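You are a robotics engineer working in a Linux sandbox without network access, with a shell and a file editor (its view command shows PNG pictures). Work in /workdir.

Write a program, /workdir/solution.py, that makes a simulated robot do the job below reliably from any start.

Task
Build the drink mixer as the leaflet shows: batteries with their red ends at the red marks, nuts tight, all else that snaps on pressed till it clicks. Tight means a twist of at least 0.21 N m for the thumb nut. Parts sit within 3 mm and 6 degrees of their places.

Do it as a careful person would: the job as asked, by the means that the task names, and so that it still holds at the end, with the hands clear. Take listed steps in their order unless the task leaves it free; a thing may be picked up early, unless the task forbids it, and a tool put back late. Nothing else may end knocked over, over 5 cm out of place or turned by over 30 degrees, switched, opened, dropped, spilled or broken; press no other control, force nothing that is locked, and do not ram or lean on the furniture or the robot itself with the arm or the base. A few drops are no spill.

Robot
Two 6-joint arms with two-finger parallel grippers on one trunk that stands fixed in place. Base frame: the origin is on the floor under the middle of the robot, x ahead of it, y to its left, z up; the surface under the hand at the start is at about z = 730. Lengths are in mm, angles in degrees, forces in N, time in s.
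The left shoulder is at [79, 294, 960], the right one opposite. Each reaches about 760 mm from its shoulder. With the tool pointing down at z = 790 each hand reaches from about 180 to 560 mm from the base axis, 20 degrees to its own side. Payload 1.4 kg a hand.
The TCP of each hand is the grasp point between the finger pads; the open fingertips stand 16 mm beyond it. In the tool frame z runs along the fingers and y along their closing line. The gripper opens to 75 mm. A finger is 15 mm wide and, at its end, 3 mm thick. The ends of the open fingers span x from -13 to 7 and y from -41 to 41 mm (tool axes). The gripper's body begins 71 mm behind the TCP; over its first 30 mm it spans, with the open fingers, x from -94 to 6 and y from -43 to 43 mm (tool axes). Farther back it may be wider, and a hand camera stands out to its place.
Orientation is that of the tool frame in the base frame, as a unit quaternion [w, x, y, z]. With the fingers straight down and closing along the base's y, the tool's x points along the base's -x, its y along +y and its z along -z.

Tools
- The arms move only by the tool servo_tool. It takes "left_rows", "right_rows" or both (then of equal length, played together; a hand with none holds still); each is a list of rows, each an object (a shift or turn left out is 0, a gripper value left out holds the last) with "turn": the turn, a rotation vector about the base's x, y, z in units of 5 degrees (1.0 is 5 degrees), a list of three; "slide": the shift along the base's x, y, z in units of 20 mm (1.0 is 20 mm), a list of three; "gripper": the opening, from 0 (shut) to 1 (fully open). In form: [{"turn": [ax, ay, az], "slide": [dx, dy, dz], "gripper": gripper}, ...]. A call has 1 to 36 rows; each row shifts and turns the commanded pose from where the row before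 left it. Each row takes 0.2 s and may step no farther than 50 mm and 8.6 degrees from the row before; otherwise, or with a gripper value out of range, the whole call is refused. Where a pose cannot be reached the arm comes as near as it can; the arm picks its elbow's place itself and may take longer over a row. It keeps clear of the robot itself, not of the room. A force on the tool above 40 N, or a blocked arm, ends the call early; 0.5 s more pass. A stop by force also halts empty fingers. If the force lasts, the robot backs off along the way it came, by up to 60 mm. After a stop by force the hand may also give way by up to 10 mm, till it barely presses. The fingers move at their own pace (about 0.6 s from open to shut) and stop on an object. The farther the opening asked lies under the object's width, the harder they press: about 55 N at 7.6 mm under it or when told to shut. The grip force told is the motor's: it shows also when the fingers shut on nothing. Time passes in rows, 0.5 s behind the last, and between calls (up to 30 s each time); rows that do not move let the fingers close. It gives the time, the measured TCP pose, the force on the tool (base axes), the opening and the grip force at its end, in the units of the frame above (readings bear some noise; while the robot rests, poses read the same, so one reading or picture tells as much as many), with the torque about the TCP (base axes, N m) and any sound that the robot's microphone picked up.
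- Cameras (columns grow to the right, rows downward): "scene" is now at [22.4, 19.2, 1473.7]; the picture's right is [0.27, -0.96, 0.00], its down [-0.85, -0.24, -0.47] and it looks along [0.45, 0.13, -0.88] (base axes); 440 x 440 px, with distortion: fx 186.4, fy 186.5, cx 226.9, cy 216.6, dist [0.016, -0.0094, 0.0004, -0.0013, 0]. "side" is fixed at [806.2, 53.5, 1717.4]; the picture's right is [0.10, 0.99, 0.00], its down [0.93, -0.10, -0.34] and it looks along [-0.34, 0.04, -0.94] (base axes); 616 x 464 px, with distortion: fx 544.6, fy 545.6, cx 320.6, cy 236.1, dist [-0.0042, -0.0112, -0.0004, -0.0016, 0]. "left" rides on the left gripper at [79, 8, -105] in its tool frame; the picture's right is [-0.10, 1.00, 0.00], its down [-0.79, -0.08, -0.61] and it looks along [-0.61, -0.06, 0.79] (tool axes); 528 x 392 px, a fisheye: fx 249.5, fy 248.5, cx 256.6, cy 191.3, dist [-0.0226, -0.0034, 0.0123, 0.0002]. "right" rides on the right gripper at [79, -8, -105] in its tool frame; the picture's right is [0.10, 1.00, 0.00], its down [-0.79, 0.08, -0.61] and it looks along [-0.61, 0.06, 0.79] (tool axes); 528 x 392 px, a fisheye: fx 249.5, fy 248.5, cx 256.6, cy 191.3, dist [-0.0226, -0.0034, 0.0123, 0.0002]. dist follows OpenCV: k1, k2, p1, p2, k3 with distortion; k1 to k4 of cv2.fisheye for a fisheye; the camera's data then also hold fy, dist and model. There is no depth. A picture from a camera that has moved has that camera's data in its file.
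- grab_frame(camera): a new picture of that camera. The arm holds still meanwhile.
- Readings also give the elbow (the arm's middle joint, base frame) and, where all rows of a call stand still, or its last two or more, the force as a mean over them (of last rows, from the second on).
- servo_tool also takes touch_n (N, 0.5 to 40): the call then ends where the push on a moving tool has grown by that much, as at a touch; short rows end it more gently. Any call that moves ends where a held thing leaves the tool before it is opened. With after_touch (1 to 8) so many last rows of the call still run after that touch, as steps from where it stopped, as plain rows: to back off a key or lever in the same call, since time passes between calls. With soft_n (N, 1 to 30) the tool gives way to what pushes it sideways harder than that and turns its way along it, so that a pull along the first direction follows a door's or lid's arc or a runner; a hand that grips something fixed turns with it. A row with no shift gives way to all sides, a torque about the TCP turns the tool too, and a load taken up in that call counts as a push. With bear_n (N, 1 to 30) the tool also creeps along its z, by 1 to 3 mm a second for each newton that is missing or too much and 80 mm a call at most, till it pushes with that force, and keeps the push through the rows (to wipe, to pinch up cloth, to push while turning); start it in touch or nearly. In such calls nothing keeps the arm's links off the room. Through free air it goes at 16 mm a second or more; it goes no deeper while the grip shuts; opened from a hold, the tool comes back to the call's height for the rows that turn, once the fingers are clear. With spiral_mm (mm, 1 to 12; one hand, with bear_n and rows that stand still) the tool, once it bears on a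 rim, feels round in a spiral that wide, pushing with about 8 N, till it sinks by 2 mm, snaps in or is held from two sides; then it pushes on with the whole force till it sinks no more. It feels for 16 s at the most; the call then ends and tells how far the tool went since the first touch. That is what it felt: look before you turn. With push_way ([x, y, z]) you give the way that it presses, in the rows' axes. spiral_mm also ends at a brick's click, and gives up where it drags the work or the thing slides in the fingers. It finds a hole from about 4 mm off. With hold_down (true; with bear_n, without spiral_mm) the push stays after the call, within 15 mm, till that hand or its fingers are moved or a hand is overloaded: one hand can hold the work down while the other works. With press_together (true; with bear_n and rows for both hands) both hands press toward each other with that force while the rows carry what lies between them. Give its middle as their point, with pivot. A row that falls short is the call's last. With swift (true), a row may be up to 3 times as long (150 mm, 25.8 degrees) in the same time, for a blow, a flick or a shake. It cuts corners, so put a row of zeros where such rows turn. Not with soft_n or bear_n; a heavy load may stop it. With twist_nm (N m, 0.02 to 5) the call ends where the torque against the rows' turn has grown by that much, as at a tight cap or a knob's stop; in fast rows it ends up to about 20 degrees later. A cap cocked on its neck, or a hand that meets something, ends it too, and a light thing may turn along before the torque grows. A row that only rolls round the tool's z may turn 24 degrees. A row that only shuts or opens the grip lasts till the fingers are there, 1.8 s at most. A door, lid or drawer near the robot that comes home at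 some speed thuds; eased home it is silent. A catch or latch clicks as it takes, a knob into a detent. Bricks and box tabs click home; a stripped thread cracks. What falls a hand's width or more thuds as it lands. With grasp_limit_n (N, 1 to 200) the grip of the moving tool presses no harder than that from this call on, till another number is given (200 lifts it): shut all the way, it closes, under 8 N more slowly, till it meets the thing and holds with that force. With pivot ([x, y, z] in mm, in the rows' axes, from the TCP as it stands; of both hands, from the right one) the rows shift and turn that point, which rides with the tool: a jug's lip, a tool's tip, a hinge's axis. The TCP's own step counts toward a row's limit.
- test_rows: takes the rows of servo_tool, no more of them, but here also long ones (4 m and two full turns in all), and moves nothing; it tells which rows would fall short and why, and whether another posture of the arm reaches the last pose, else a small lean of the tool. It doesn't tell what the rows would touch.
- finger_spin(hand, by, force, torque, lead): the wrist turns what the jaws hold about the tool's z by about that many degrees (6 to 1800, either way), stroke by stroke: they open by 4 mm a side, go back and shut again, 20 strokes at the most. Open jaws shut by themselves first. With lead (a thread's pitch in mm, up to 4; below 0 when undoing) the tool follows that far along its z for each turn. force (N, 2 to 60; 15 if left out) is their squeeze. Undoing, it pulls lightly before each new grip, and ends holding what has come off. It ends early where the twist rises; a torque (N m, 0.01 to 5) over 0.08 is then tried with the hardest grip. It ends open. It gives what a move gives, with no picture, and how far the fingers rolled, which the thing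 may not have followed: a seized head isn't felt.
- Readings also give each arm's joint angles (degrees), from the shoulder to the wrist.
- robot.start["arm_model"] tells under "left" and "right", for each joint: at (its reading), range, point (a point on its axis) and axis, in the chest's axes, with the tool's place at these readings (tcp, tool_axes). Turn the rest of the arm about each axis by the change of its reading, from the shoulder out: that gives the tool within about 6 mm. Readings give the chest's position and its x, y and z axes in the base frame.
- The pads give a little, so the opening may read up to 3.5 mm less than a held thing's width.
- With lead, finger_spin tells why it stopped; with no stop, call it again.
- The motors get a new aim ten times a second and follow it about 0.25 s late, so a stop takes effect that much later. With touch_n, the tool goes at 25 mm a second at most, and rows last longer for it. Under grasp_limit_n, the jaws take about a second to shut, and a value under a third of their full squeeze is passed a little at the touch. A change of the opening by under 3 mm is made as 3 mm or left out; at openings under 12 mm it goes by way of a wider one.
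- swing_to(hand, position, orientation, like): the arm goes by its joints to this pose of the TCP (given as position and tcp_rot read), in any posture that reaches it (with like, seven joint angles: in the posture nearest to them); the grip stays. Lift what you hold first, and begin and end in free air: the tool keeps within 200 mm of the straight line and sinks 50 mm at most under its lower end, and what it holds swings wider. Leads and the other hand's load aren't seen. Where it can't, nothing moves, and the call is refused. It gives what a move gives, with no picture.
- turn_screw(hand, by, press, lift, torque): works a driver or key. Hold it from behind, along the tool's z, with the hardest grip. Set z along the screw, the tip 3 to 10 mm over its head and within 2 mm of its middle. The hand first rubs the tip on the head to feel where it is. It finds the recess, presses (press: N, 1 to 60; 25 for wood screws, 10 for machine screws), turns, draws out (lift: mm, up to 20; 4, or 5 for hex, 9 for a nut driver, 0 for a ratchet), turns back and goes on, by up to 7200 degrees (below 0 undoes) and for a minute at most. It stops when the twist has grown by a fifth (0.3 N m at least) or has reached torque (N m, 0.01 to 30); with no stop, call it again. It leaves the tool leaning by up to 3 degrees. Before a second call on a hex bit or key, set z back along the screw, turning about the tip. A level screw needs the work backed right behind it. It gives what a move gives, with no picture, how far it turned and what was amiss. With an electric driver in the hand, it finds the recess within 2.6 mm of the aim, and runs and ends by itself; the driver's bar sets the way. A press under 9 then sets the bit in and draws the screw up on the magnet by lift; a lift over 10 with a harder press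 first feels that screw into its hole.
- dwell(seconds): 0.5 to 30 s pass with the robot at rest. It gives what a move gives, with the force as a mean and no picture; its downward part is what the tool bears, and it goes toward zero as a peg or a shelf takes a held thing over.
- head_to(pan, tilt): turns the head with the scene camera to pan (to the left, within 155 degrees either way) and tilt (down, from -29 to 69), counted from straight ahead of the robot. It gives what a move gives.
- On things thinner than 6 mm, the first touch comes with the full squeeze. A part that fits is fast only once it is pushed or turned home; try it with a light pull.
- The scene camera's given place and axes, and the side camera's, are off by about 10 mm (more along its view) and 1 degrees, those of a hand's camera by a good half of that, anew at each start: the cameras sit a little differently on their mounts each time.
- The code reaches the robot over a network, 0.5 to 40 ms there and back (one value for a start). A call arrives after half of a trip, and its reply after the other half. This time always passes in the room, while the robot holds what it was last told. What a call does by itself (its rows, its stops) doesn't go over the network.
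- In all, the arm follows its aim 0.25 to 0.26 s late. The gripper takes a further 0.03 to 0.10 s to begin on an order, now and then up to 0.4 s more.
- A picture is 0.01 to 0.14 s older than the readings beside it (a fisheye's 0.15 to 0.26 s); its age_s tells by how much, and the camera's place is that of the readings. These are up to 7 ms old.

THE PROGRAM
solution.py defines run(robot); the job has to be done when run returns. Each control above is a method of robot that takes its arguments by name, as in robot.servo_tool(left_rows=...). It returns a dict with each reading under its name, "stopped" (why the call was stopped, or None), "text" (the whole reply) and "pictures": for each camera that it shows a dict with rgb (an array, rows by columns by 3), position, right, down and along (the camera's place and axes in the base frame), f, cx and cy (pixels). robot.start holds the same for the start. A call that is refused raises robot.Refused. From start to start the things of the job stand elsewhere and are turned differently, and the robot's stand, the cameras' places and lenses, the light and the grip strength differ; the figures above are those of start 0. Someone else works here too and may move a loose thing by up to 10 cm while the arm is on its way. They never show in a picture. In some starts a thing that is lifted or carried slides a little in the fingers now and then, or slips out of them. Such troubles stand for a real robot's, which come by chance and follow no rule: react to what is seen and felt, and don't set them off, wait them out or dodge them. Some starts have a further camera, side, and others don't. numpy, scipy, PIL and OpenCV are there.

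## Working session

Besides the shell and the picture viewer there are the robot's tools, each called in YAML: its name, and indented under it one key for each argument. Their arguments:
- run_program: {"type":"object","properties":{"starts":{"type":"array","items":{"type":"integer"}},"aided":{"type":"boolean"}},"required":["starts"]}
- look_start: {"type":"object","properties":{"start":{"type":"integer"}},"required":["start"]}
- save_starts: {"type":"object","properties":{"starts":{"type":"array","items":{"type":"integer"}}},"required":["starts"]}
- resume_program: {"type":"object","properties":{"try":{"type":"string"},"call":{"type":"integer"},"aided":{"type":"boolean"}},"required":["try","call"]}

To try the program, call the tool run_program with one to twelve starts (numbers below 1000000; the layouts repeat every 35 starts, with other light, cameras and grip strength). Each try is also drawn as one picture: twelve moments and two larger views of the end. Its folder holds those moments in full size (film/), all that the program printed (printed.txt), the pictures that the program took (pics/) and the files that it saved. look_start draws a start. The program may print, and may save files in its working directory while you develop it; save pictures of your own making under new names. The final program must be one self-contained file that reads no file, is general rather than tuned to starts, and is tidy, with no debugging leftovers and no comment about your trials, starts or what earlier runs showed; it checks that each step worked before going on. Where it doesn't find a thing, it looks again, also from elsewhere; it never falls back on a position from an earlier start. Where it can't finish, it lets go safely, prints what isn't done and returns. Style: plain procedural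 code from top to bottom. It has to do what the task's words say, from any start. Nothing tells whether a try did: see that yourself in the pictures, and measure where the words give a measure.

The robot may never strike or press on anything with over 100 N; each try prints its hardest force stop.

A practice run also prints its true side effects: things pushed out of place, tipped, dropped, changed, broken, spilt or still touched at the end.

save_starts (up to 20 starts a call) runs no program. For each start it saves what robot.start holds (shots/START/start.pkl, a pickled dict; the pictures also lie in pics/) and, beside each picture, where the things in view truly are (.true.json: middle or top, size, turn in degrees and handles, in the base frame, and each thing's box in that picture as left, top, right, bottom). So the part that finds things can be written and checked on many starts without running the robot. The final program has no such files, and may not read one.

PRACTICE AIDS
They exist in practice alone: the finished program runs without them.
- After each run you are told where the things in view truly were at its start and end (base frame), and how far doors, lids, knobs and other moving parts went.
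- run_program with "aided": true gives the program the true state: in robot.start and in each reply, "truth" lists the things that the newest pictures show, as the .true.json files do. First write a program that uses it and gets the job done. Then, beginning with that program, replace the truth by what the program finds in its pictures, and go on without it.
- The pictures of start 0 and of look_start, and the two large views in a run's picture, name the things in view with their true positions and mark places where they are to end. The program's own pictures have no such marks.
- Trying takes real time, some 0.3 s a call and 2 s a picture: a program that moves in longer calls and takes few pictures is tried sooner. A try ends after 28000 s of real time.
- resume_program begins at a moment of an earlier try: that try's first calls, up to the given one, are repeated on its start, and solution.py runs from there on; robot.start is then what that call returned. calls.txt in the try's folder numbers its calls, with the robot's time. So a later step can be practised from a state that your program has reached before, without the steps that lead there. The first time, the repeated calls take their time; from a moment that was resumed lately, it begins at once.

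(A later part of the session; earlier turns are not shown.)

View /workdir/v/a.png

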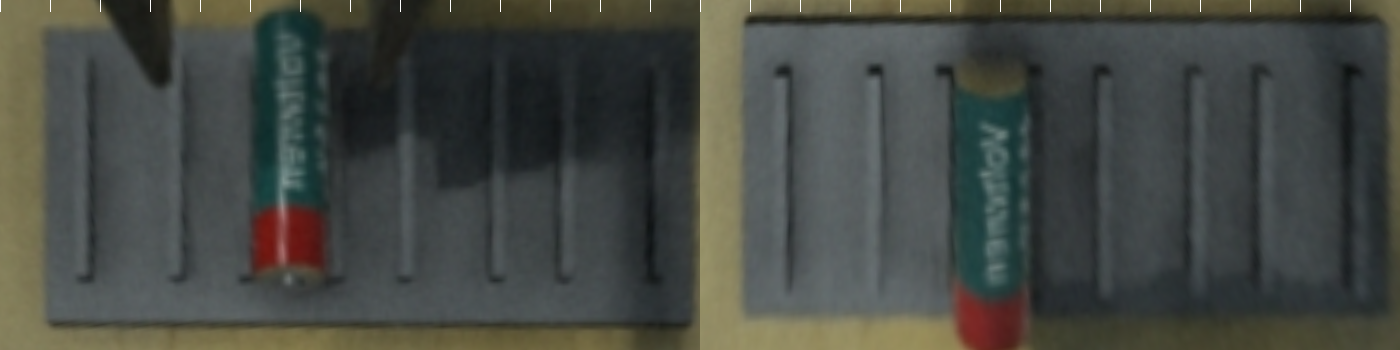

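```bash
cd /workdir && ls && wc -l src/*
```

```text
__pycache__
dev
mk.sh
pics
runs
shots
solution.py
src
start0
v
   11 src/00_head.py
  155 src/10_geometry.py
  138 src/20_shapes.py
  144 src/30_calibrate.py
   84 src/40_fit.py
  188 src/42_find.py
  155 src/45_robot.py
   51 src/50_survey.py
  206 src/60_paths.py
   95 src/65_holds.py
  139 src/70_looking.py
  246 src/75_handling.py
  306 src/80_planning.py
   30 src/90_run.py
 1948 total
```

```bash
cd /workdir && cat src/00_head.py src/10_geometry.py src/20_shapes.py
```

```text
"""Builds the drink mixer as its leaflet shows."""
import math
from types import SimpleNamespace

import cv2
import numpy as np
from scipy import ndimage, sparse
from scipy.spatial import ConvexHull
from scipy.spatial.transform import Rotation


# ---------------------------------------------------------------- geometry

TABLE = 730.0
UP = np.array([0.0, 0.0, 1.0])
DOWN = np.diag([-1.0, 1.0, -1.0])
SIDE = {"left": 1, "right": -1}
OTHER = {"left": "right", "right": "left"}
JOINT_LOW = np.array([-148.0, -88, 22, -88, 2, -118])
JOINT_HIGH = np.array([173.0, 118, 175, 88, 178, 118])
UPPER_ARM, FOREARM = 264.0, np.hypot(245, 60)
STIFFNESS = np.array([80.0, 80, 80, 10, 10, 10])


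def norm(v):
    return np.linalg.norm(v, axis=-1)


def unit(v):
    return v / (norm(v)[..., None] + 1e-12)


def wrap(angle, period=360):
    return (angle + period / 2) % period - period / 2


def rot(vector):
    """The rotation matrix of a rotation vector in degrees."""
    return cv2.Rodrigues(np.radians(np.array(vector, float)))[0]


def rotvec(R):
    return np.degrees(cv2.Rodrigues(np.ascontiguousarray(R[:3, :3]))[0].ravel())


def pose(place=(0, 0, 0), R=np.eye(3)):
    T = np.eye(4)
    T[:3, :3], T[:3, 3] = R, place
    return T


def step_pose(six):
    return pose(six[:3], rot(six[3:]))


def yawed(yaw, place=(0, 0, 0)):
    return pose(place, rot([0, 0, yaw]))


def yaw_of(T):
    return np.degrees(np.arctan2(T[1, 0], T[0, 0]))


def tilt_of(T):
    return np.degrees(np.arccos(np.clip(T[2, 2], -1, 1)))


def inv(T):
    return pose(-T[:3, :3].T @ T[:3, 3], T[:3, :3].T)


def apply(T, points):
    return np.asarray(points) @ T[:3, :3].T + T[:3, 3]


def shifted(T, by):
    return pose(T[:3, 3] + by, T[:3, :3])


def raised(T, by):
    return shifted(T, UP * by)


def gap(A, B):
    """The shift and the turn, in base axes, that lead from pose A to pose B."""
    return B[:3, 3] - A[:3, 3], rotvec(B[:3, :3] @ A[:3, :3].T)


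def between(A, B, share):
    shift, turn = gap(A, B)
    return pose(A[:3, 3] + shift * share, rot(turn * share) @ A[:3, :3])


def pointing(heading, tilt, roll=0):
    """Tool axes: fingers down, tilted up toward the heading, then rolled about themselves."""
    return rot([0, 0, heading]) @ rot([0, -tilt, 0]) @ rot([0, 0, roll]) @ DOWN


def bearing(hand, place):
    """The heading from a hand's shoulder to a place."""
    return np.degrees(np.arctan2(place[1] - 300 * SIDE[hand], place[0] - 60))


def reach(hand, place):
    return np.hypot(place[1] - 300 * SIDE[hand], place[0] - 60)


def forward(hand, q):
    """The tool's pose at these joint angles, and each joint's place and axis."""
    s = SIDE[hand]
    T = pose([60, 300 * s, 960])
    links = ([0, 0, 0], [20, 0, 0], [0, 0, 264], [245, 0, 60], [0, 0, -74], [0, 0, 0])
    axes = np.array([[0, 0, -s], [0, 1, 0], [0, 1, 0], [0, 1, 0], [s, 0, 0], [0, 0, s]], float)
    places, directions = [], []
    for link, axis, angle in zip(links, axes, q - np.array([0, 0, 90, 90, 90, 0])):
        T = T @ pose(link, rot(axis * angle))
        places.append(T[:3, 3])
        directions.append(T[:3, :3] @ axis)
    return T @ pose([-44, 0, -166.3], DOWN), np.array(places), np.array(directions)


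def inverse(hand, T):
    """The joint angles for a tool pose; beyond its reach the arm comes out straight."""
    s = SIDE[hand]
    wrist = T[:3, 3] - T[:3, :3] @ [44, 0, 166.3] - [60, 300 * s, 960]
    heading = math.atan2(wrist[1], wrist[0])
    M = rot([0, 0, -math.degrees(heading)]) @ T[:3, :3] @ DOWN
    pitch, sway, roll = math.atan2(M[0, 2], M[2, 2]), math.asin(max(-1, min(1, -M[1, 2]))), math.atan2(M[1, 0], M[1, 1])
    out = math.hypot(wrist[0], wrist[1]) + 74 * math.sin(pitch) - 20
    up = wrist[2] + 74 * math.cos(pitch)
    bend = math.acos(max(-1, min(1, (out ** 2 + up ** 2 - UPPER_ARM ** 2 - FOREARM ** 2) / (2 * UPPER_ARM * FOREARM))))
    shoulder = math.atan2(out, up) - math.atan2(FOREARM * math.sin(bend), UPPER_ARM + FOREARM * math.cos(bend))
    elbow = bend + math.atan2(60, 245)
    return np.degrees([-s * heading, shoulder, elbow, pitch + math.pi - shoulder - elbow, math.pi / 2 + s * sway, s * roll])


def joint_room(q):
    return min((q - JOINT_LOW).min(), (JOINT_HIGH - q).min())


def project(view, points):
    """The pixels at which a hand camera sees these points."""
    p = (np.asarray(points) - view["T"][:3, 3]) @ view["T"][:3, :3]
    r = np.hypot(p[..., 0], p[..., 1]) + 1e-9
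    angle = np.arctan2(r, p[..., 2])
    a2, k = np.minimum(angle * angle, 2.0), view["dist"]
    scale = angle * (1 + a2 * (k[0] + a2 * (k[1] + a2 * (k[2] + a2 * k[3])))) / r
    return p[..., :2] * scale[..., None] * view["focal"] + view["centre"]


def lens_rays(view, pixels):
    """The directions, in the camera's axes, in which these pixels look."""
    p = (np.asarray(pixels, float) - view["centre"]) / view["focal"]
    r = norm(p) + 1e-9
    angle, k = r, view["dist"]
    for _ in range(6):
        a2 = angle * angle
        angle = r / (1 + a2 * (k[0] + a2 * (k[1] + a2 * (k[2] + a2 * k[3]))))
    return np.concatenate([p * (np.sin(angle) / r)[..., None], np.cos(angle)[..., None]], -1)


def sample(image, pixels):
    flat = np.asarray(pixels, np.float32).reshape(-1, 2)
    grid = np.resize(flat, (len(flat) // 1024 + 1, 1024, 2))
    values = cv2.remap(image, grid, None, cv2.INTER_LINEAR)
    return values.reshape(-1, *image.shape[2:])[:len(flat)].reshape(*pixels.shape[:-1], *image.shape[2:])
# ---------------------------------------------------------------- shapes
# A shape is a list of pieces: upright drums, which may taper and have a bore, and convex blocks.

def drum(low, high, radius, top=None, bore=0, at=(0, 0)):
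    return {"low": low, "high": high, "radius": radius, "top": top or radius, "bore": bore, "at": np.array([*at, 0.0])}


def hull(corners):
    corners = np.array(corners, float)
    return {"corners": corners, "planes": np.unique(ConvexHull(corners).equations.round(5), axis=0)}


def block(xs, ys, zs):
    return hull([(x, y, z) for x in xs for y in ys for z in zs])


def circle(radius, z, count):
    angles = 2 * np.pi * (np.arange(count) + 0.5) / count
    return np.c_[radius * np.cos(angles), radius * np.sin(angles), np.full(count, z)]


def line(start, end, spacing):
    """Points along a straight edge, clear of its ends, each with the edge's direction."""
    count = int(np.clip(norm(end - start) / spacing, 2, 24))
    return np.c_[start + np.outer((np.arange(count) + 0.7) / (count + 0.4), end - start), np.tile(unit(end - start), (count, 1))]


def edges(shape, eye):
    """Points and directions along the rims, flanks and edges that a shape may show to this eye."""
    found = []
    for piece in shape:
        if "planes" in piece:
            found += [line(piece["corners"][k], piece["corners"][k + bit], 4) for k in range(8) for bit in (1, 2, 4) if not k & bit]
            continue
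        for radius, z in ((piece["radius"], piece["low"]), (piece["top"], piece["high"]), (piece["bore"], piece["high"])):
            if radius > 3:
                rim = circle(radius, z, int(12 + radius * 1.3))
                found.append(np.c_[rim + piece["at"], unit(np.cross(UP, rim))])
        toward, slope = eye - piece["at"], (piece["top"] - piece["radius"]) / (piece["high"] - piece["low"])
        opening = (piece["radius"] + slope * (toward[2] - piece["low"])) / (norm(toward[:2]) + 1e-6)
        if abs(opening) < 0.9 and piece["high"] - piece["low"] > 3:
            for angle in math.atan2(toward[1], toward[0]) + np.array([-1, 1]) * math.acos(opening):
                out = np.array([math.cos(angle), math.sin(angle), 0])
                found.append(line(piece["at"] + out * piece["radius"] + UP * piece["low"],
                                  piece["at"] + out * piece["top"] + UP * piece["high"], 2.5))
    return np.vstack(found)


def hides(shape, points, eye, grown):
    """Which of these points the shape, grown by so much, hides from the eye."""
    hidden, way = np.zeros(len(points), bool), eye - points + 1e-7
    for piece in shape:
        if "planes" in piece:
            normals = piece["planes"][:, :3]
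            rate = way @ normals.T
            crossing = (grown - piece["planes"][:, 3] - points @ normals.T) / rate
            hidden |= np.where(rate < 0, crossing, 0).max(1).clip(0) < np.where(rate > 0, crossing, 1).min(1).clip(None, 1)
            continue
        p = points - piece["at"]
        first, last = np.sort((np.array([[piece["low"] - grown], [piece["high"] + grown]]) - p[:, 2]) / way[:, 2], 0).clip(0, 1)
        slope = (piece["top"] - piece["radius"]) / (piece["high"] - piece["low"])
        radius, rate = piece["radius"] + grown + slope * (p[:, 2] - piece["low"]), slope * way[:, 2]
        nearest = (radius * rate - (p[:, :2] * way[:, :2]).sum(1)) / np.maximum((way[:, :2] ** 2).sum(1) - rate ** 2, 1e-6)
        shares = np.array([first, last, nearest.clip(first, last)])
        off = norm(p[:, :2] + shares[..., None] * way[:, :2])
        hidden |= (first < last) & (off < radius + rate * shares).any(0) & (off.max(0) > piece["bore"] - grown)
    return hidden


def finger_tips(hand, width):
    """The ends of both fingers as a hand's camera sees them; one is thicker, mirrored between the hands."""
    tips = []
    for side, front, thick in ((SIDE[hand], 4, 6.2), (-SIDE[hand], 7, 4.2)):
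        tips.append(hull([(x, side * (width / 2 + outer * (thick - 0.18 * z)), z) for z, back in ((15.5, -6.5), (-10, -26.5))
                          for outer in (0, 1) for x in (back, front if outer else 6)]))
    return tips


def finger(side, width):
    sections = ((16, -7, 3.3), (0, -19, 5.5), (-22, -38, 11), (-58, -86, 25.5), (-71, -92, 25.5))
    return [hull([(x, side * (width / 2 + y), z) for z, back, thick in pair for x in (back, 7) for y in (0, thick)])
            for pair in zip(sections, sections[1:])]


PALM = [block((-94, 8), (-44, 44), (-101, -60)), drum(-200, -101, 31, at=(-44, 0))]
CAMERA = [block((68, 100), (-24, 24), (-130, -96)), block((-15, 70), (-11, 11), (-128, -112))]


def gripper(width):
    return finger(1, width) + finger(-1, width) + PALM


SLOTS = (42, 14, -14, -42)
PLATE = [block((-129.8, 129.8), (-71.6, 71.6), (3, 24))]
WALLS = [block(xs, ys, (24, 42)) for xs, ys in (((-115, -112.3), (-58, 58)), ((-59.7, -57), (-58, 58)),
                                                ((-115, -57), (-58, -55.3)), ((-115, -57), (55.3, 58)))]
MARKS = [block((-74, -62), (y - 6, y + 6), (24, 24.2)) for y in SLOTS]
POSTS = [drum(24, 170, 3.8, at=(x, 0)) for x in (-4, 104)]
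SHAPES = {
    "base": PLATE + WALLS + MARKS + POSTS + [drum(24, 32.7, 2.9, at=(-26, -50)), drum(24, 28, 34.5, bore=32.7, at=(50, 0))],
    "tray": [block((-63, 63), (-30, 30), (0, 5))],
    "peg": [drum(0, 75, 4)],
    "battery": [drum(-24.8, 12.3, 6.85), drum(12.3, 22.9, 6.85), drum(22.9, 25, 2.6)],
    "knob": [drum(0, 11, 10.4), drum(11, 16.6, 10.4, 8.6)],
    "cover": [block((-32.2, 32.2), (-61, 61), (0, 6.8)), block((-5.6, 5.6), (-21.2, 21.2), (6.8, 19.3))],
    "dish": [drum(0.8, 11.5, 30.3, bore=27.5)],
    "beaker": [drum(1, 89.8, 26.3, 28.3), drum(89.7, 89.8, 28.3)],
    "sleeve": [drum(0.5, 113, 8.7, bore=4.3)],
    "bridge": [block((-67.7, 67.7), (-21.8, 21.8), (0, 12.3)), drum(12.2, 12.3, 12.5),
               drum(12.2, 12.3, 4.6, at=(-54, 0)), drum(12.2, 12.3, 4.6, at=(54, 0))],
    "ring": [drum(0.3, 8.3, 10.7, bore=4.4)],
    "nut": [drum(0.8, 13.5, 13.6, bore=4)],
    "whisk": [drum(1, 6.5, 10.5), drum(6.5, 90.7, 2), drum(90.7, 100.2, 11.4), drum(100.2, 110.6, 14.9)],
    "motor": [drum(0, 40.2, 19.8)],
    "cap": [drum(0, 28, 24.2), drum(28, 36.2, 24.2, 21)],
}


def surface(shape, spacing):
    """Points all over a shape's skin."""
    points = []
    for piece in shape:
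        if "planes" in piece:
            for a, b, c in piece["corners"][ConvexHull(piece["corners"]).simplices]:
                count = math.ceil(max(norm(b - a), norm(c - a), norm(c - b)) / spacing)
                i, j = np.triu_indices(count + 1)
                points.append(a + (np.outer(i, b - a) + np.outer(count - j, c - a)) / count)
            continue
        outline = np.array([(0, piece["low"]), (piece["radius"], piece["low"]), (piece["top"], piece["high"]), (0, piece["high"])])
        for start, end in zip(outline, outline[1:]):
            for radius, z in np.linspace(start, end, math.ceil(norm(end - start) / spacing) + 1):
                points.append(circle(radius, z, math.ceil(6.3 * radius / spacing) + 1) + piece["at"])
    points = np.vstack(points)
    return points[np.unique(np.round(points / (0.7 * spacing)), axis=0, return_index=True)[1]]


SKINS = {kind: surface(shape, 1.5) for kind, shape in SHAPES.items()}
MIDDLES = {kind: UP * (12 if kind == "base" else (skin[:, 2].min() + skin[:, 2].max()) / 2) for kind, skin in SKINS.items()}
```

```bash
cd /workdir && cat src/30_calibrate.py src/40_fit.py src/45_robot.py
```

```text
# ---------------------------------------------------------------- calibration
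# The readings are some degrees off. Each arm's errors are 24 numbers: where its foot stands, its
# joints' offsets, their give under the arm's weight, and how the camera sits on the gripper.

ERROR_SPREAD = np.array([4, 4, 4, 1, 1, 1] + [2] * 6 + [.03, .01, .03, .1, .3, .001] + [6, 6, 6, 2, 2, 2])
USUAL_GIVE = np.array([-0.1, 0.04, 0.03, 0.5, 1.2, 0])
JITTER = np.array([.4, .4, .4, .06, .06, .06])
LINK_MASS = np.array([1.5, 1.0, 0.45, 0.4, 0.7])


def joint_errors(hand, q, errors, play):
    tool, places, axes = forward(hand, q)
    centres = np.array([places[1:3].mean(0), places[2:4].mean(0), places[3], places[4], apply(tool, [-40, 0, -90])])
    arms = centres - places[:, None]
    borne = np.arange(1, 6) >= np.arange(6)[:, None]
    torques = ((axes[:, None, 1] * arms[..., 0] - axes[:, None, 0] * arms[..., 1]) * LINK_MASS * borne).sum(1) * 0.00981
    torques[0] = play
    return errors[6:12] + (USUAL_GIVE + errors[12:18]) * torques


def foot_pose(hand, errors):
    foot = pose([60, 300 * SIDE[hand], 960])
    return foot @ step_pose(errors[:6]) @ inv(foot)


def true_flange(hand, read, errors, play):
    """Where the gripper truly is when the readings give this pose."""
    q = inverse(hand, read)
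    return foot_pose(hand, errors) @ forward(hand, q + joint_errors(hand, q, errors, play))[0] @ step_pose(errors[18:])


def read_flange(hand, true, errors, play):
    """The reading at which the gripper truly has this pose."""
    q = inverse(hand, inv(foot_pose(hand, errors)) @ true @ inv(step_pose(errors[18:])))
    first = q - joint_errors(hand, q, errors, play)
    return forward(hand, q - joint_errors(hand, first, errors, play))[0]


def matched_rays(views):
    """Pairs of pictures and the rays, in each camera's axes, to the features that both show."""
    sift = cv2.SIFT_create(1000, contrastThreshold=0.015, enable_precise_upscale=True)
    found = []
    for view in views:
        grey = cv2.cvtColor(view["rgb"], cv2.COLOR_RGB2GRAY)
        spots, marks = sift.detectAndCompute(grey, cv2.erode(view["clear"].astype(np.uint8), np.ones((9, 9))))
        found.append((lens_rays(view, [spot.pt for spot in spots]), np.sqrt(marks / marks.sum(1, keepdims=True))))
    pairs = []
    for i, (rays_i, marks_i) in enumerate(found):
        for j, (rays_j, marks_j) in enumerate(found[:i]):
            unlike = 1 - marks_i @ marks_j.T
            best, back = unlike.argmin(1), unlike.argmin(0)
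            rows = np.arange(len(best))
            least = unlike[rows, best]
            unlike[rows, best] = 1
            keep = rows[(back[best] == rows) & (least < 0.5 * unlike.min(1)) & (least < 0.08)]
            pairs += [np.r_[i, j, rays_i[k], rays_j[best[k]]] for k in keep]
    return np.array(pairs)


def fit_arms(views, pairs, unknowns, scales, anchors=None):
    """Fits both arms' errors, and a small jitter for each picture, so that matched rays meet."""
    count = len(views)
    i, j = pairs[:, :2].astype(int).T
    spread = np.r_[ERROR_SPREAD, ERROR_SPREAD, np.tile(JITTER, count)]
    columns = np.c_[6 * i[:, None] + np.arange(6), 6 * j[:, None] + np.arange(6)]
    for scale in scales:
        chain = np.c_[np.zeros((6 * count, 48)), np.eye(6 * count)]
        for n, view in enumerate(views):
            first = 0 if view["hand"] == "left" else 24
            errors, jitter = unknowns[first:first + 24], unknowns[48 + 6 * n:54 + 6 * n]
            T = true_flange(view["hand"], view["read"], errors, view["play"]) @ view["mount"]
            view["T"] = pose(T[:3, 3] + jitter[:3], rot(jitter[3:]) @ T[:3, :3])
            for k in range(24):
                nudged = true_flange(view["hand"], view["read"], errors + 0.01 * (np.arange(24) == k), view["play"]) @ view["mount"]
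                chain[6 * n:6 * n + 6, first + k] = np.concatenate(gap(T, nudged)) / 0.01
        poses = np.array([view["T"] for view in views])
        a = np.einsum("nij,nj->ni", poses[i, :3, :3], pairs[:, 2:5])
        b = np.einsum("nij,nj->ni", poses[j, :3, :3], pairs[:, 5:8])
        line, across = poses[j, :3, 3] - poses[i, :3, 3], np.cross(a, b)
        size = np.hypot(norm(np.cross(line, a)), norm(np.cross(line, b))) / 250
        miss = (line * across).sum(1) / size
        weight = 1 / (1 + (miss / scale) ** 2) / (3 * scale) ** 2
        pull = (miss / size)[:, None] / 250 ** 2
        shift = across - pull * (np.cross(a, np.cross(line, a)) + np.cross(b, np.cross(line, b)))
        turn_a = np.cross(a, np.cross(b, line)) + pull * (a * line).sum(1)[:, None] * np.cross(a, line)
        turn_b = np.cross(b, np.cross(line, a)) + pull * (b * line).sum(1)[:, None] * np.cross(b, line)
        slopes = np.c_[-shift, np.radians(turn_a), shift, np.radians(turn_b)]
        J = sparse.csr_matrix(((slopes / size[:, None]).ravel(), (np.repeat(np.arange(len(a)), 12), columns.ravel())),
                              (len(a), 6 * count))
        H, g = (J.T @ sparse.diags(weight) @ J).toarray(), J.T @ (weight * miss)
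        if anchors is not None:
            mean = np.tile(np.diag([0, 0, 10, 100, 100, 0]), count) / count
            H += mean.T @ mean
            g += mean.T @ mean @ np.ravel([gap(A, T) for A, T in zip(anchors, poses)])
        unknowns = unknowns - np.linalg.solve(chain.T @ H @ chain + np.diag(spread ** -2.0), chain.T @ g + unknowns / spread ** 2)
    return unknowns, np.mean(np.abs(miss) < 0.5)


def plane_pixels(view, x, y, z):
    """Where a picture shows each point of a level grid, worked out on a grid four times coarser."""
    xs, ys = x.reshape(-1, 4).mean(1), y.reshape(-1, 4).mean(1)
    points = np.stack(np.broadcast_arrays(xs[:, None], ys, z), -1)
    return cv2.resize(project(view, points).astype(np.float32), (len(y), len(x)))


def levelling(views, span):
    """The motion that lays the table top, found by its grain, level at its height."""
    x, y, heights = 150 + 1.5 * np.arange(384), -480 + 1.5 * np.arange(640), np.linspace(-span, span, 13)
    grains = []
    for view in views:
        wood = cv2.erode((view["clear"] & is_wood(view)).astype(np.uint8), np.ones((9, 9))).astype(np.float32)
        grey = np.log(view["rgb"].mean(2, dtype=np.float32) + 5)
        grain = cv2.GaussianBlur(grey, (0, 0), 0.8) - cv2.GaussianBlur(grey, (0, 0), 2.5)
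        grains.append(np.clip(grain, -0.015, 0.015) * wood)
    agreement = []
    for height in heights:
        laid = np.array([cv2.remap(grain, plane_pixels(view, x, y, TABLE + height), None, cv2.INTER_LINEAR)
                         for view, grain in zip(views, grains)])
        agreement.append((laid.sum(0) ** 2 - (laid ** 2).sum(0)).reshape(6, 64, 10, 64).sum((1, 3)))
    agreement = np.array(agreement).reshape(len(heights), -1)
    tiles = np.arange(agreement.shape[1])
    peak = agreement.argmax(0).clip(1, len(heights) - 2)
    below, at, above = (agreement[peak + k, tiles] for k in (-1, 0, 1))
    sharp = np.maximum(2 * at - below - above, 1e-6) * (agreement.argmax(0) == peak)
    seen = heights[peak] + (heights[1] - heights[0]) * (above - below) / (2 * sharp + 1e-6) * (sharp > 0)
    xs, ys = np.meshgrid(x.reshape(6, -1).mean(1), y.reshape(10, -1).mean(1), indexing="ij")
    A = np.c_[np.ones(xs.size), xs.ravel() - 400, ys.ravel()]
    plane = np.zeros(3)
    for scale in (10, 5, 2, 1, 0.7, 0.7):
        weight = np.sqrt(sharp / (1 + ((A @ plane - seen) / scale) ** 2))
        plane = np.linalg.lstsq(A * weight[:, None], seen * weight, rcond=None)[0]
    return pose([400, 0, TABLE], rot(np.degrees([-plane[2], plane[1], 0]))) @ pose([-400, 0, -TABLE - plane[0]])


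def calibrate(views):
    """Sets each picture's true pose. Gives the arms' errors and the share of matches that fit."""
    pairs = matched_rays(views)
    unknowns, share = fit_arms(views, pairs, np.zeros(48 + 6 * len(views)), (20, 10, 5, 2, 1, 0.5, 0.4, 0.4))
    for span in (15, 6):
        level = levelling(views, span)
        unknowns, share = fit_arms(views, pairs, unknowns, (0.4, 0.4, 0.4), [level @ view["T"] for view in views])
    return {"left": unknowns[:24], "right": unknowns[24:48]}, share


# ---------------------------------------------------------------- fitting shapes to pictures

def shown_edges(shape, T, view, others):
    """The shape's edge points, with their directions, that lie open to this picture."""
    eye = view["T"][:3, 3]
    own_eye = apply(inv(T), eye)
    found = edges(shape, own_eye)
    found = found[~hides(shape, found[:, :3], own_eye, -0.25)]
    points, ways = apply(T, found[:, :3]), found[:, 3:] @ T[:3, :3].T
    keep = sample(view["field"], project(view, points)) > 0.99
    for other, place in others:
        if keep.any():
            keep[keep] = ~hides(other, apply(inv(place), points[keep]), apply(inv(place), eye), 1.0)
    return points[keep], ways[keep]


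def edge_pixels(view, points, ways):
    """Each edge point's pixel, the edge's direction and normal there, and the pixel's move per mm along each axis."""
    at = project(view, points)
    slopes = (project(view, points[:, None] + 0.1 * np.eye(3)) - at[:, None]) / 0.1
    along = unit(np.einsum("nk,nkj->nj", ways, slopes))
    return at, along, along[:, ::-1] * [1, -1], slopes


def contrast(change):
    """How strong a change of colour is; a mere change of brightness, as at a shadow, counts less."""
    return norm(change - 0.4 * change.mean(-1, keepdims=True))


def slide_onto(shape, T, views, radius, others=()):
    """The level shift, within the radius, at which the shape's edges meet the most contrast."""
    steps = np.arange(-radius, radius + 0.1, 1.0)
    shifts = np.stack(np.meshgrid(steps, steps, [0], indexing="ij"), -1).reshape(-1, 3)
    merit = np.zeros(len(shifts))
    for view in views:
        points, ways = shown_edges(shape, T, view, [*others, *view["hands"]])
        if len(points):
            every = len(points) // 80 + 1
            at, _, across, slopes = edge_pixels(view, points[::every], ways[::every])
            pixels, across = at[:, None] + shifts @ slopes, across[:, None] * 0.8
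            strength = contrast(sample(view["colour"], pixels + across) - sample(view["colour"], pixels - across))
            merit += (strength / (strength + 0.12)).sum(0)
    return shifted(T, shifts[merit.argmax()])


def seek_edges(view, points, ways, span):
    """How many pixels off each edge point the picture has its edge, how clear that is, and the pixels per mm of shift."""
    at, along, across, slopes = edge_pixels(view, points, ways)
    steps = np.arange(-span - 1, span + 1.1, 0.5)
    pixels = at[:, None] + steps[:, None] * across[:, None]
    profile = sum(sample(view["colour"], pixels + aside * along[:, None]) for aside in (-1, 0, 1)) / 3
    change = contrast(profile[:, 2:] - profile[:, :-2])
    before, middle, after = change[:, :-2], change[:, 1:-1], change[:, 2:]
    merit = ((middle >= before) & (middle > after)) * np.minimum(middle, 0.1 + 0.3 * middle) * np.exp(-(steps[2:-2] / span) ** 2)
    best = np.arange(len(at)), merit.argmax(1)
    offset = steps[2:-2][best[1]] + 0.25 * (after - before)[best] / np.maximum((2 * middle - before - after)[best], 1e-6)
    strength = np.maximum(middle[best] * (merit[best] > 0) - 0.015, 0)
    return offset.clip(-span, span), strength / (strength + 0.04), np.einsum("nj,nkj->nk", across, slopes)


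def fit(shape, T, views, spread, others=(), frame=None, spans=(4, 3, 2, 1.5, 1.5)):
    """Moves a shape, within a spread given in the frame's axes, onto the pictures' edges.
    Gives its pose and how well its edges are borne out, from 0 to 1."""
    frame = T if frame is None else frame
    moved, placed, match = np.zeros(6), T, 0.0
    for span in spans:
        rows = []
        for view in views:
            points, ways = shown_edges(shape, placed, view, [*others, *view["hands"]])
            if len(points):
                offset, clarity, slopes = seek_edges(view, points, ways, span)
                slopes = slopes @ frame[:3, :3]
                rows.append(np.c_[slopes, np.radians(np.cross(apply(inv(frame), points), slopes)), offset, clarity])
        if sum(map(len, rows)) < 8:
            return T, 0.0
        rows = np.vstack(rows)
        J, offset, clarity, step = rows[:, :6], rows[:, 6], rows[:, 7], np.zeros(6)
        for scale in (span, span / 2, span / 3, span / 4):
            weight = clarity / (1 + ((offset - J @ step) / scale) ** 2)
            step = np.linalg.solve((J.T * weight) @ J + np.diag(np.power(spread, -2.0)), J.T @ (weight * offset) - moved / np.square(spread))
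        moved = moved + step
        placed = frame @ step_pose(moved) @ inv(frame) @ T
        match = np.mean(clarity * np.exp(-((offset - J @ step) / 0.8) ** 2))
    return placed, match
# ---------------------------------------------------------------- the robot

state = SimpleNamespace(robot=None, reply=None, read={}, aim={}, width={}, play={"left": 0.0, "right": 0.0},
                        errors={"left": np.zeros(24), "right": np.zeros(24)}, mount={}, given_mount={}, wood={},
                        foot={}, offsets={}, clear={}, way_out={"left": 0, "right": 0}, snaps=0,
                        things=[], clutter=None, bare=None, hand=None, held=None, failed=[])


class Trouble(Exception):
    """A step did not go as it should."""


def note(reply):
    for hand in SIDE:
        w, x, y, z = reply[hand + "_tcp_rot"]
        T = pose(reply[hand + "_position"], Rotation.from_quat([x, y, z, w]).as_matrix())
        swing = inverse(hand, T)[0] - inverse(hand, state.read.get(hand, T))[0]
        state.play[hand] = np.clip(state.play[hand] + swing / 0.15, -1, 1)
        state.read[hand], state.width[hand] = T, reply[hand + "_gripper_width"]
    state.reply = reply
    listen(reply)
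    return reply


def listen(reply):
    state.snaps += sum("heard" in line and ("snap" in line or "click" in line) for line in reply["text"].splitlines())


def tool(hand):
    """Where the hand's TCP truly is."""
    return true_flange(hand, state.read[hand], state.errors[hand], state.play[hand])


def as_read(hand, T):
    return read_flange(hand, T, state.errors[hand], state.play[hand])


def row(shift=(0, 0, 0), turn=(0, 0, 0)):
    return {"slide": [float(v) / 20 for v in shift], "turn": [float(v) / 5 for v in turn]}


def rows_along(start, path, pace):
    """Rows that lead through these poses, at most pace mm each."""
    rows = []
    for goal in path:
        shift, turn = gap(start, goal)
        count = math.ceil(max(norm(shift) / pace, norm(turn) / 8, 1e-6))
        rows += [row(shift / count, turn / count)] * count
        start = goal
    return rows


def servo(hand, rows, **options):
    """Plays rows and keeps track of the commanded pose. Tells whether they ran to their end."""
    for first in range(0, len(rows), 36):
        reply = note(state.robot.servo_tool(**{hand + "_rows": rows[first:first + 36]}, **options))
        if reply["stopped"] or "out of reach" in reply["text"]:
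            state.aim[hand] = state.read[hand]
            return False
        for step in rows[first:first + 36]:
            aim = state.aim.get(hand, state.read[hand])
            state.aim[hand] = pose(aim[:3, 3] + 20 * np.array(step.get("slide", 0)), rot(5 * np.array(step.get("turn", [0, 0, 0]))) @ aim[:3, :3])
    return True


def steer(hand, path, pace=5, **options):
    """Commands the hand along these poses, whatever holds it back."""
    return servo(hand, rows_along(state.aim[hand], [as_read(hand, T) for T in path], pace) + [{}], **options)


def follow(hand, path, pace=35, **options):
    """Moves a free hand from where it is along these poses."""
    state.aim[hand] = state.read[hand]
    return steer(hand, path, pace, **options)


def settle(hand, T, within=0.8, tries=6):
    """Nudges the hand, which trails its command, until it stands at this pose."""
    state.aim[hand] = state.read[hand]
    for _ in range(tries):
        shift, turn = gap(tool(hand), T)
        if norm(shift) < within and norm(turn) < within:
            break
        share = 1 if norm(shift) > 3 else 0.75
        if not servo(hand, rows_along(pose(), [pose(shift * share, rot(turn * share))], 10) + [{}]):
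            break
        if norm(gap(state.read[hand], state.aim[hand])[0]) > 20:
            relax(hand)
            break
    state.aim[hand] = state.read[hand]
    if norm(gap(tool(hand), T)[0]) > 5 + within:
        trace("  held back", *gap(tool(hand), T), state.reply[hand + "_wrist_force"])  #D
        raise Trouble("the hand is held back")


def jaws(hand, width, **options):
    return servo(hand, [{"gripper": float(np.clip(width / 75, 0, 1))}, {}], **options)


def raw_picture(hand):
    reply = state.robot.grab_frame(camera=hand)
    listen(reply)
    shot = reply["pictures"][hand]
    axes = Rotation.from_matrix(np.array([shot["right"], shot["down"], shot["along"]]).T).as_matrix()
    return {"hand": hand, "rgb": shot["rgb"], "focal": np.array([shot["f"], shot["fy"]]), "centre": np.array([shot["cx"], shot["cy"]]),
            "dist": shot["dist"], "T": pose(shot["position"], axes), "read": state.read[hand], "play": state.play[hand]}


def develop(view, hands):
    """Adds the colours, as shares of the table's, and what hides the view."""
    height, width = view["rgb"].shape[:2]
    view["colour"] = view["rgb"].astype(np.float32) / state.wood[view["hand"]]
    view["field"] = np.zeros((height, width), np.float32)
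    view["field"][3:-3, 3:-3] = np.hypot(*np.ogrid[3 - height // 2:height // 2 - 3, 3 - width // 2:width // 2 - 3]) < 250
    view["hands"] = hands
    return view


def picture(hand):
    view = raw_picture(hand)
    view["tool"] = true_flange(hand, view["T"] @ inv(state.given_mount[hand]), state.errors[hand], view["play"])
    view["T"], view["clear"] = view["tool"] @ state.mount[hand], True
    return develop(view, [(gripper(state.width[hand]), view["tool"]), (gripper(state.width[OTHER[hand]]), tool(OTHER[hand]))])


def press(hand, newtons, at):
    """Bears straight down through this point: each soft joint is asked for the torque that takes."""
    q = inverse(hand, state.read[hand])
    T, places, axes = forward(hand, q)
    torques = np.cross(axes, T[:3, 3] + at - tool(hand)[:3, 3] - places)[:, 2] * newtons / 1000
    return servo(hand, rows_along(state.aim[hand], [forward(hand, q - np.degrees(torques / STIFFNESS))[0]], 10) + [{}] * 2)


def relax(hand):
    """Takes the command back to where the hand stands."""
    for _ in range(4):
        if norm(gap(state.aim[hand], state.read[hand])[0]) > 1.5:
            servo(hand, rows_along(state.aim[hand], [state.read[hand]], 15) + [{}])


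def lower(hand, T, most=9.0):
    """Lets the hand straight down to this pose, steering it on the way, till it is there or bears on something.
    Gives how far above the pose it stays."""
    sunk = 0
    for _ in range(60):
        shift, turn = gap(tool(hand), T)
        lead, twist = gap(state.read[hand], state.aim[hand])
        if shift[2] > -0.7 or lead[2] < -most - 8 * (sunk > 1):
            break
        aside = 0.7 * shift[:2] - 0.5 * lead[:2] * (norm(lead[:2]) > 6)
        down = np.clip(-shift[2] / 2 - 4, 2.5, 22) if lead[2] > -6 else 2.5
        if not servo(hand, rows_along(pose(), [pose([*aside, -down], rot(0.5 * turn * (norm(twist) < 4)))], 6) + [{}]):
            break
        sunk = gap(tool(hand), T)[0][2] - shift[2]
    return -gap(tool(hand), T)[0][2]
```

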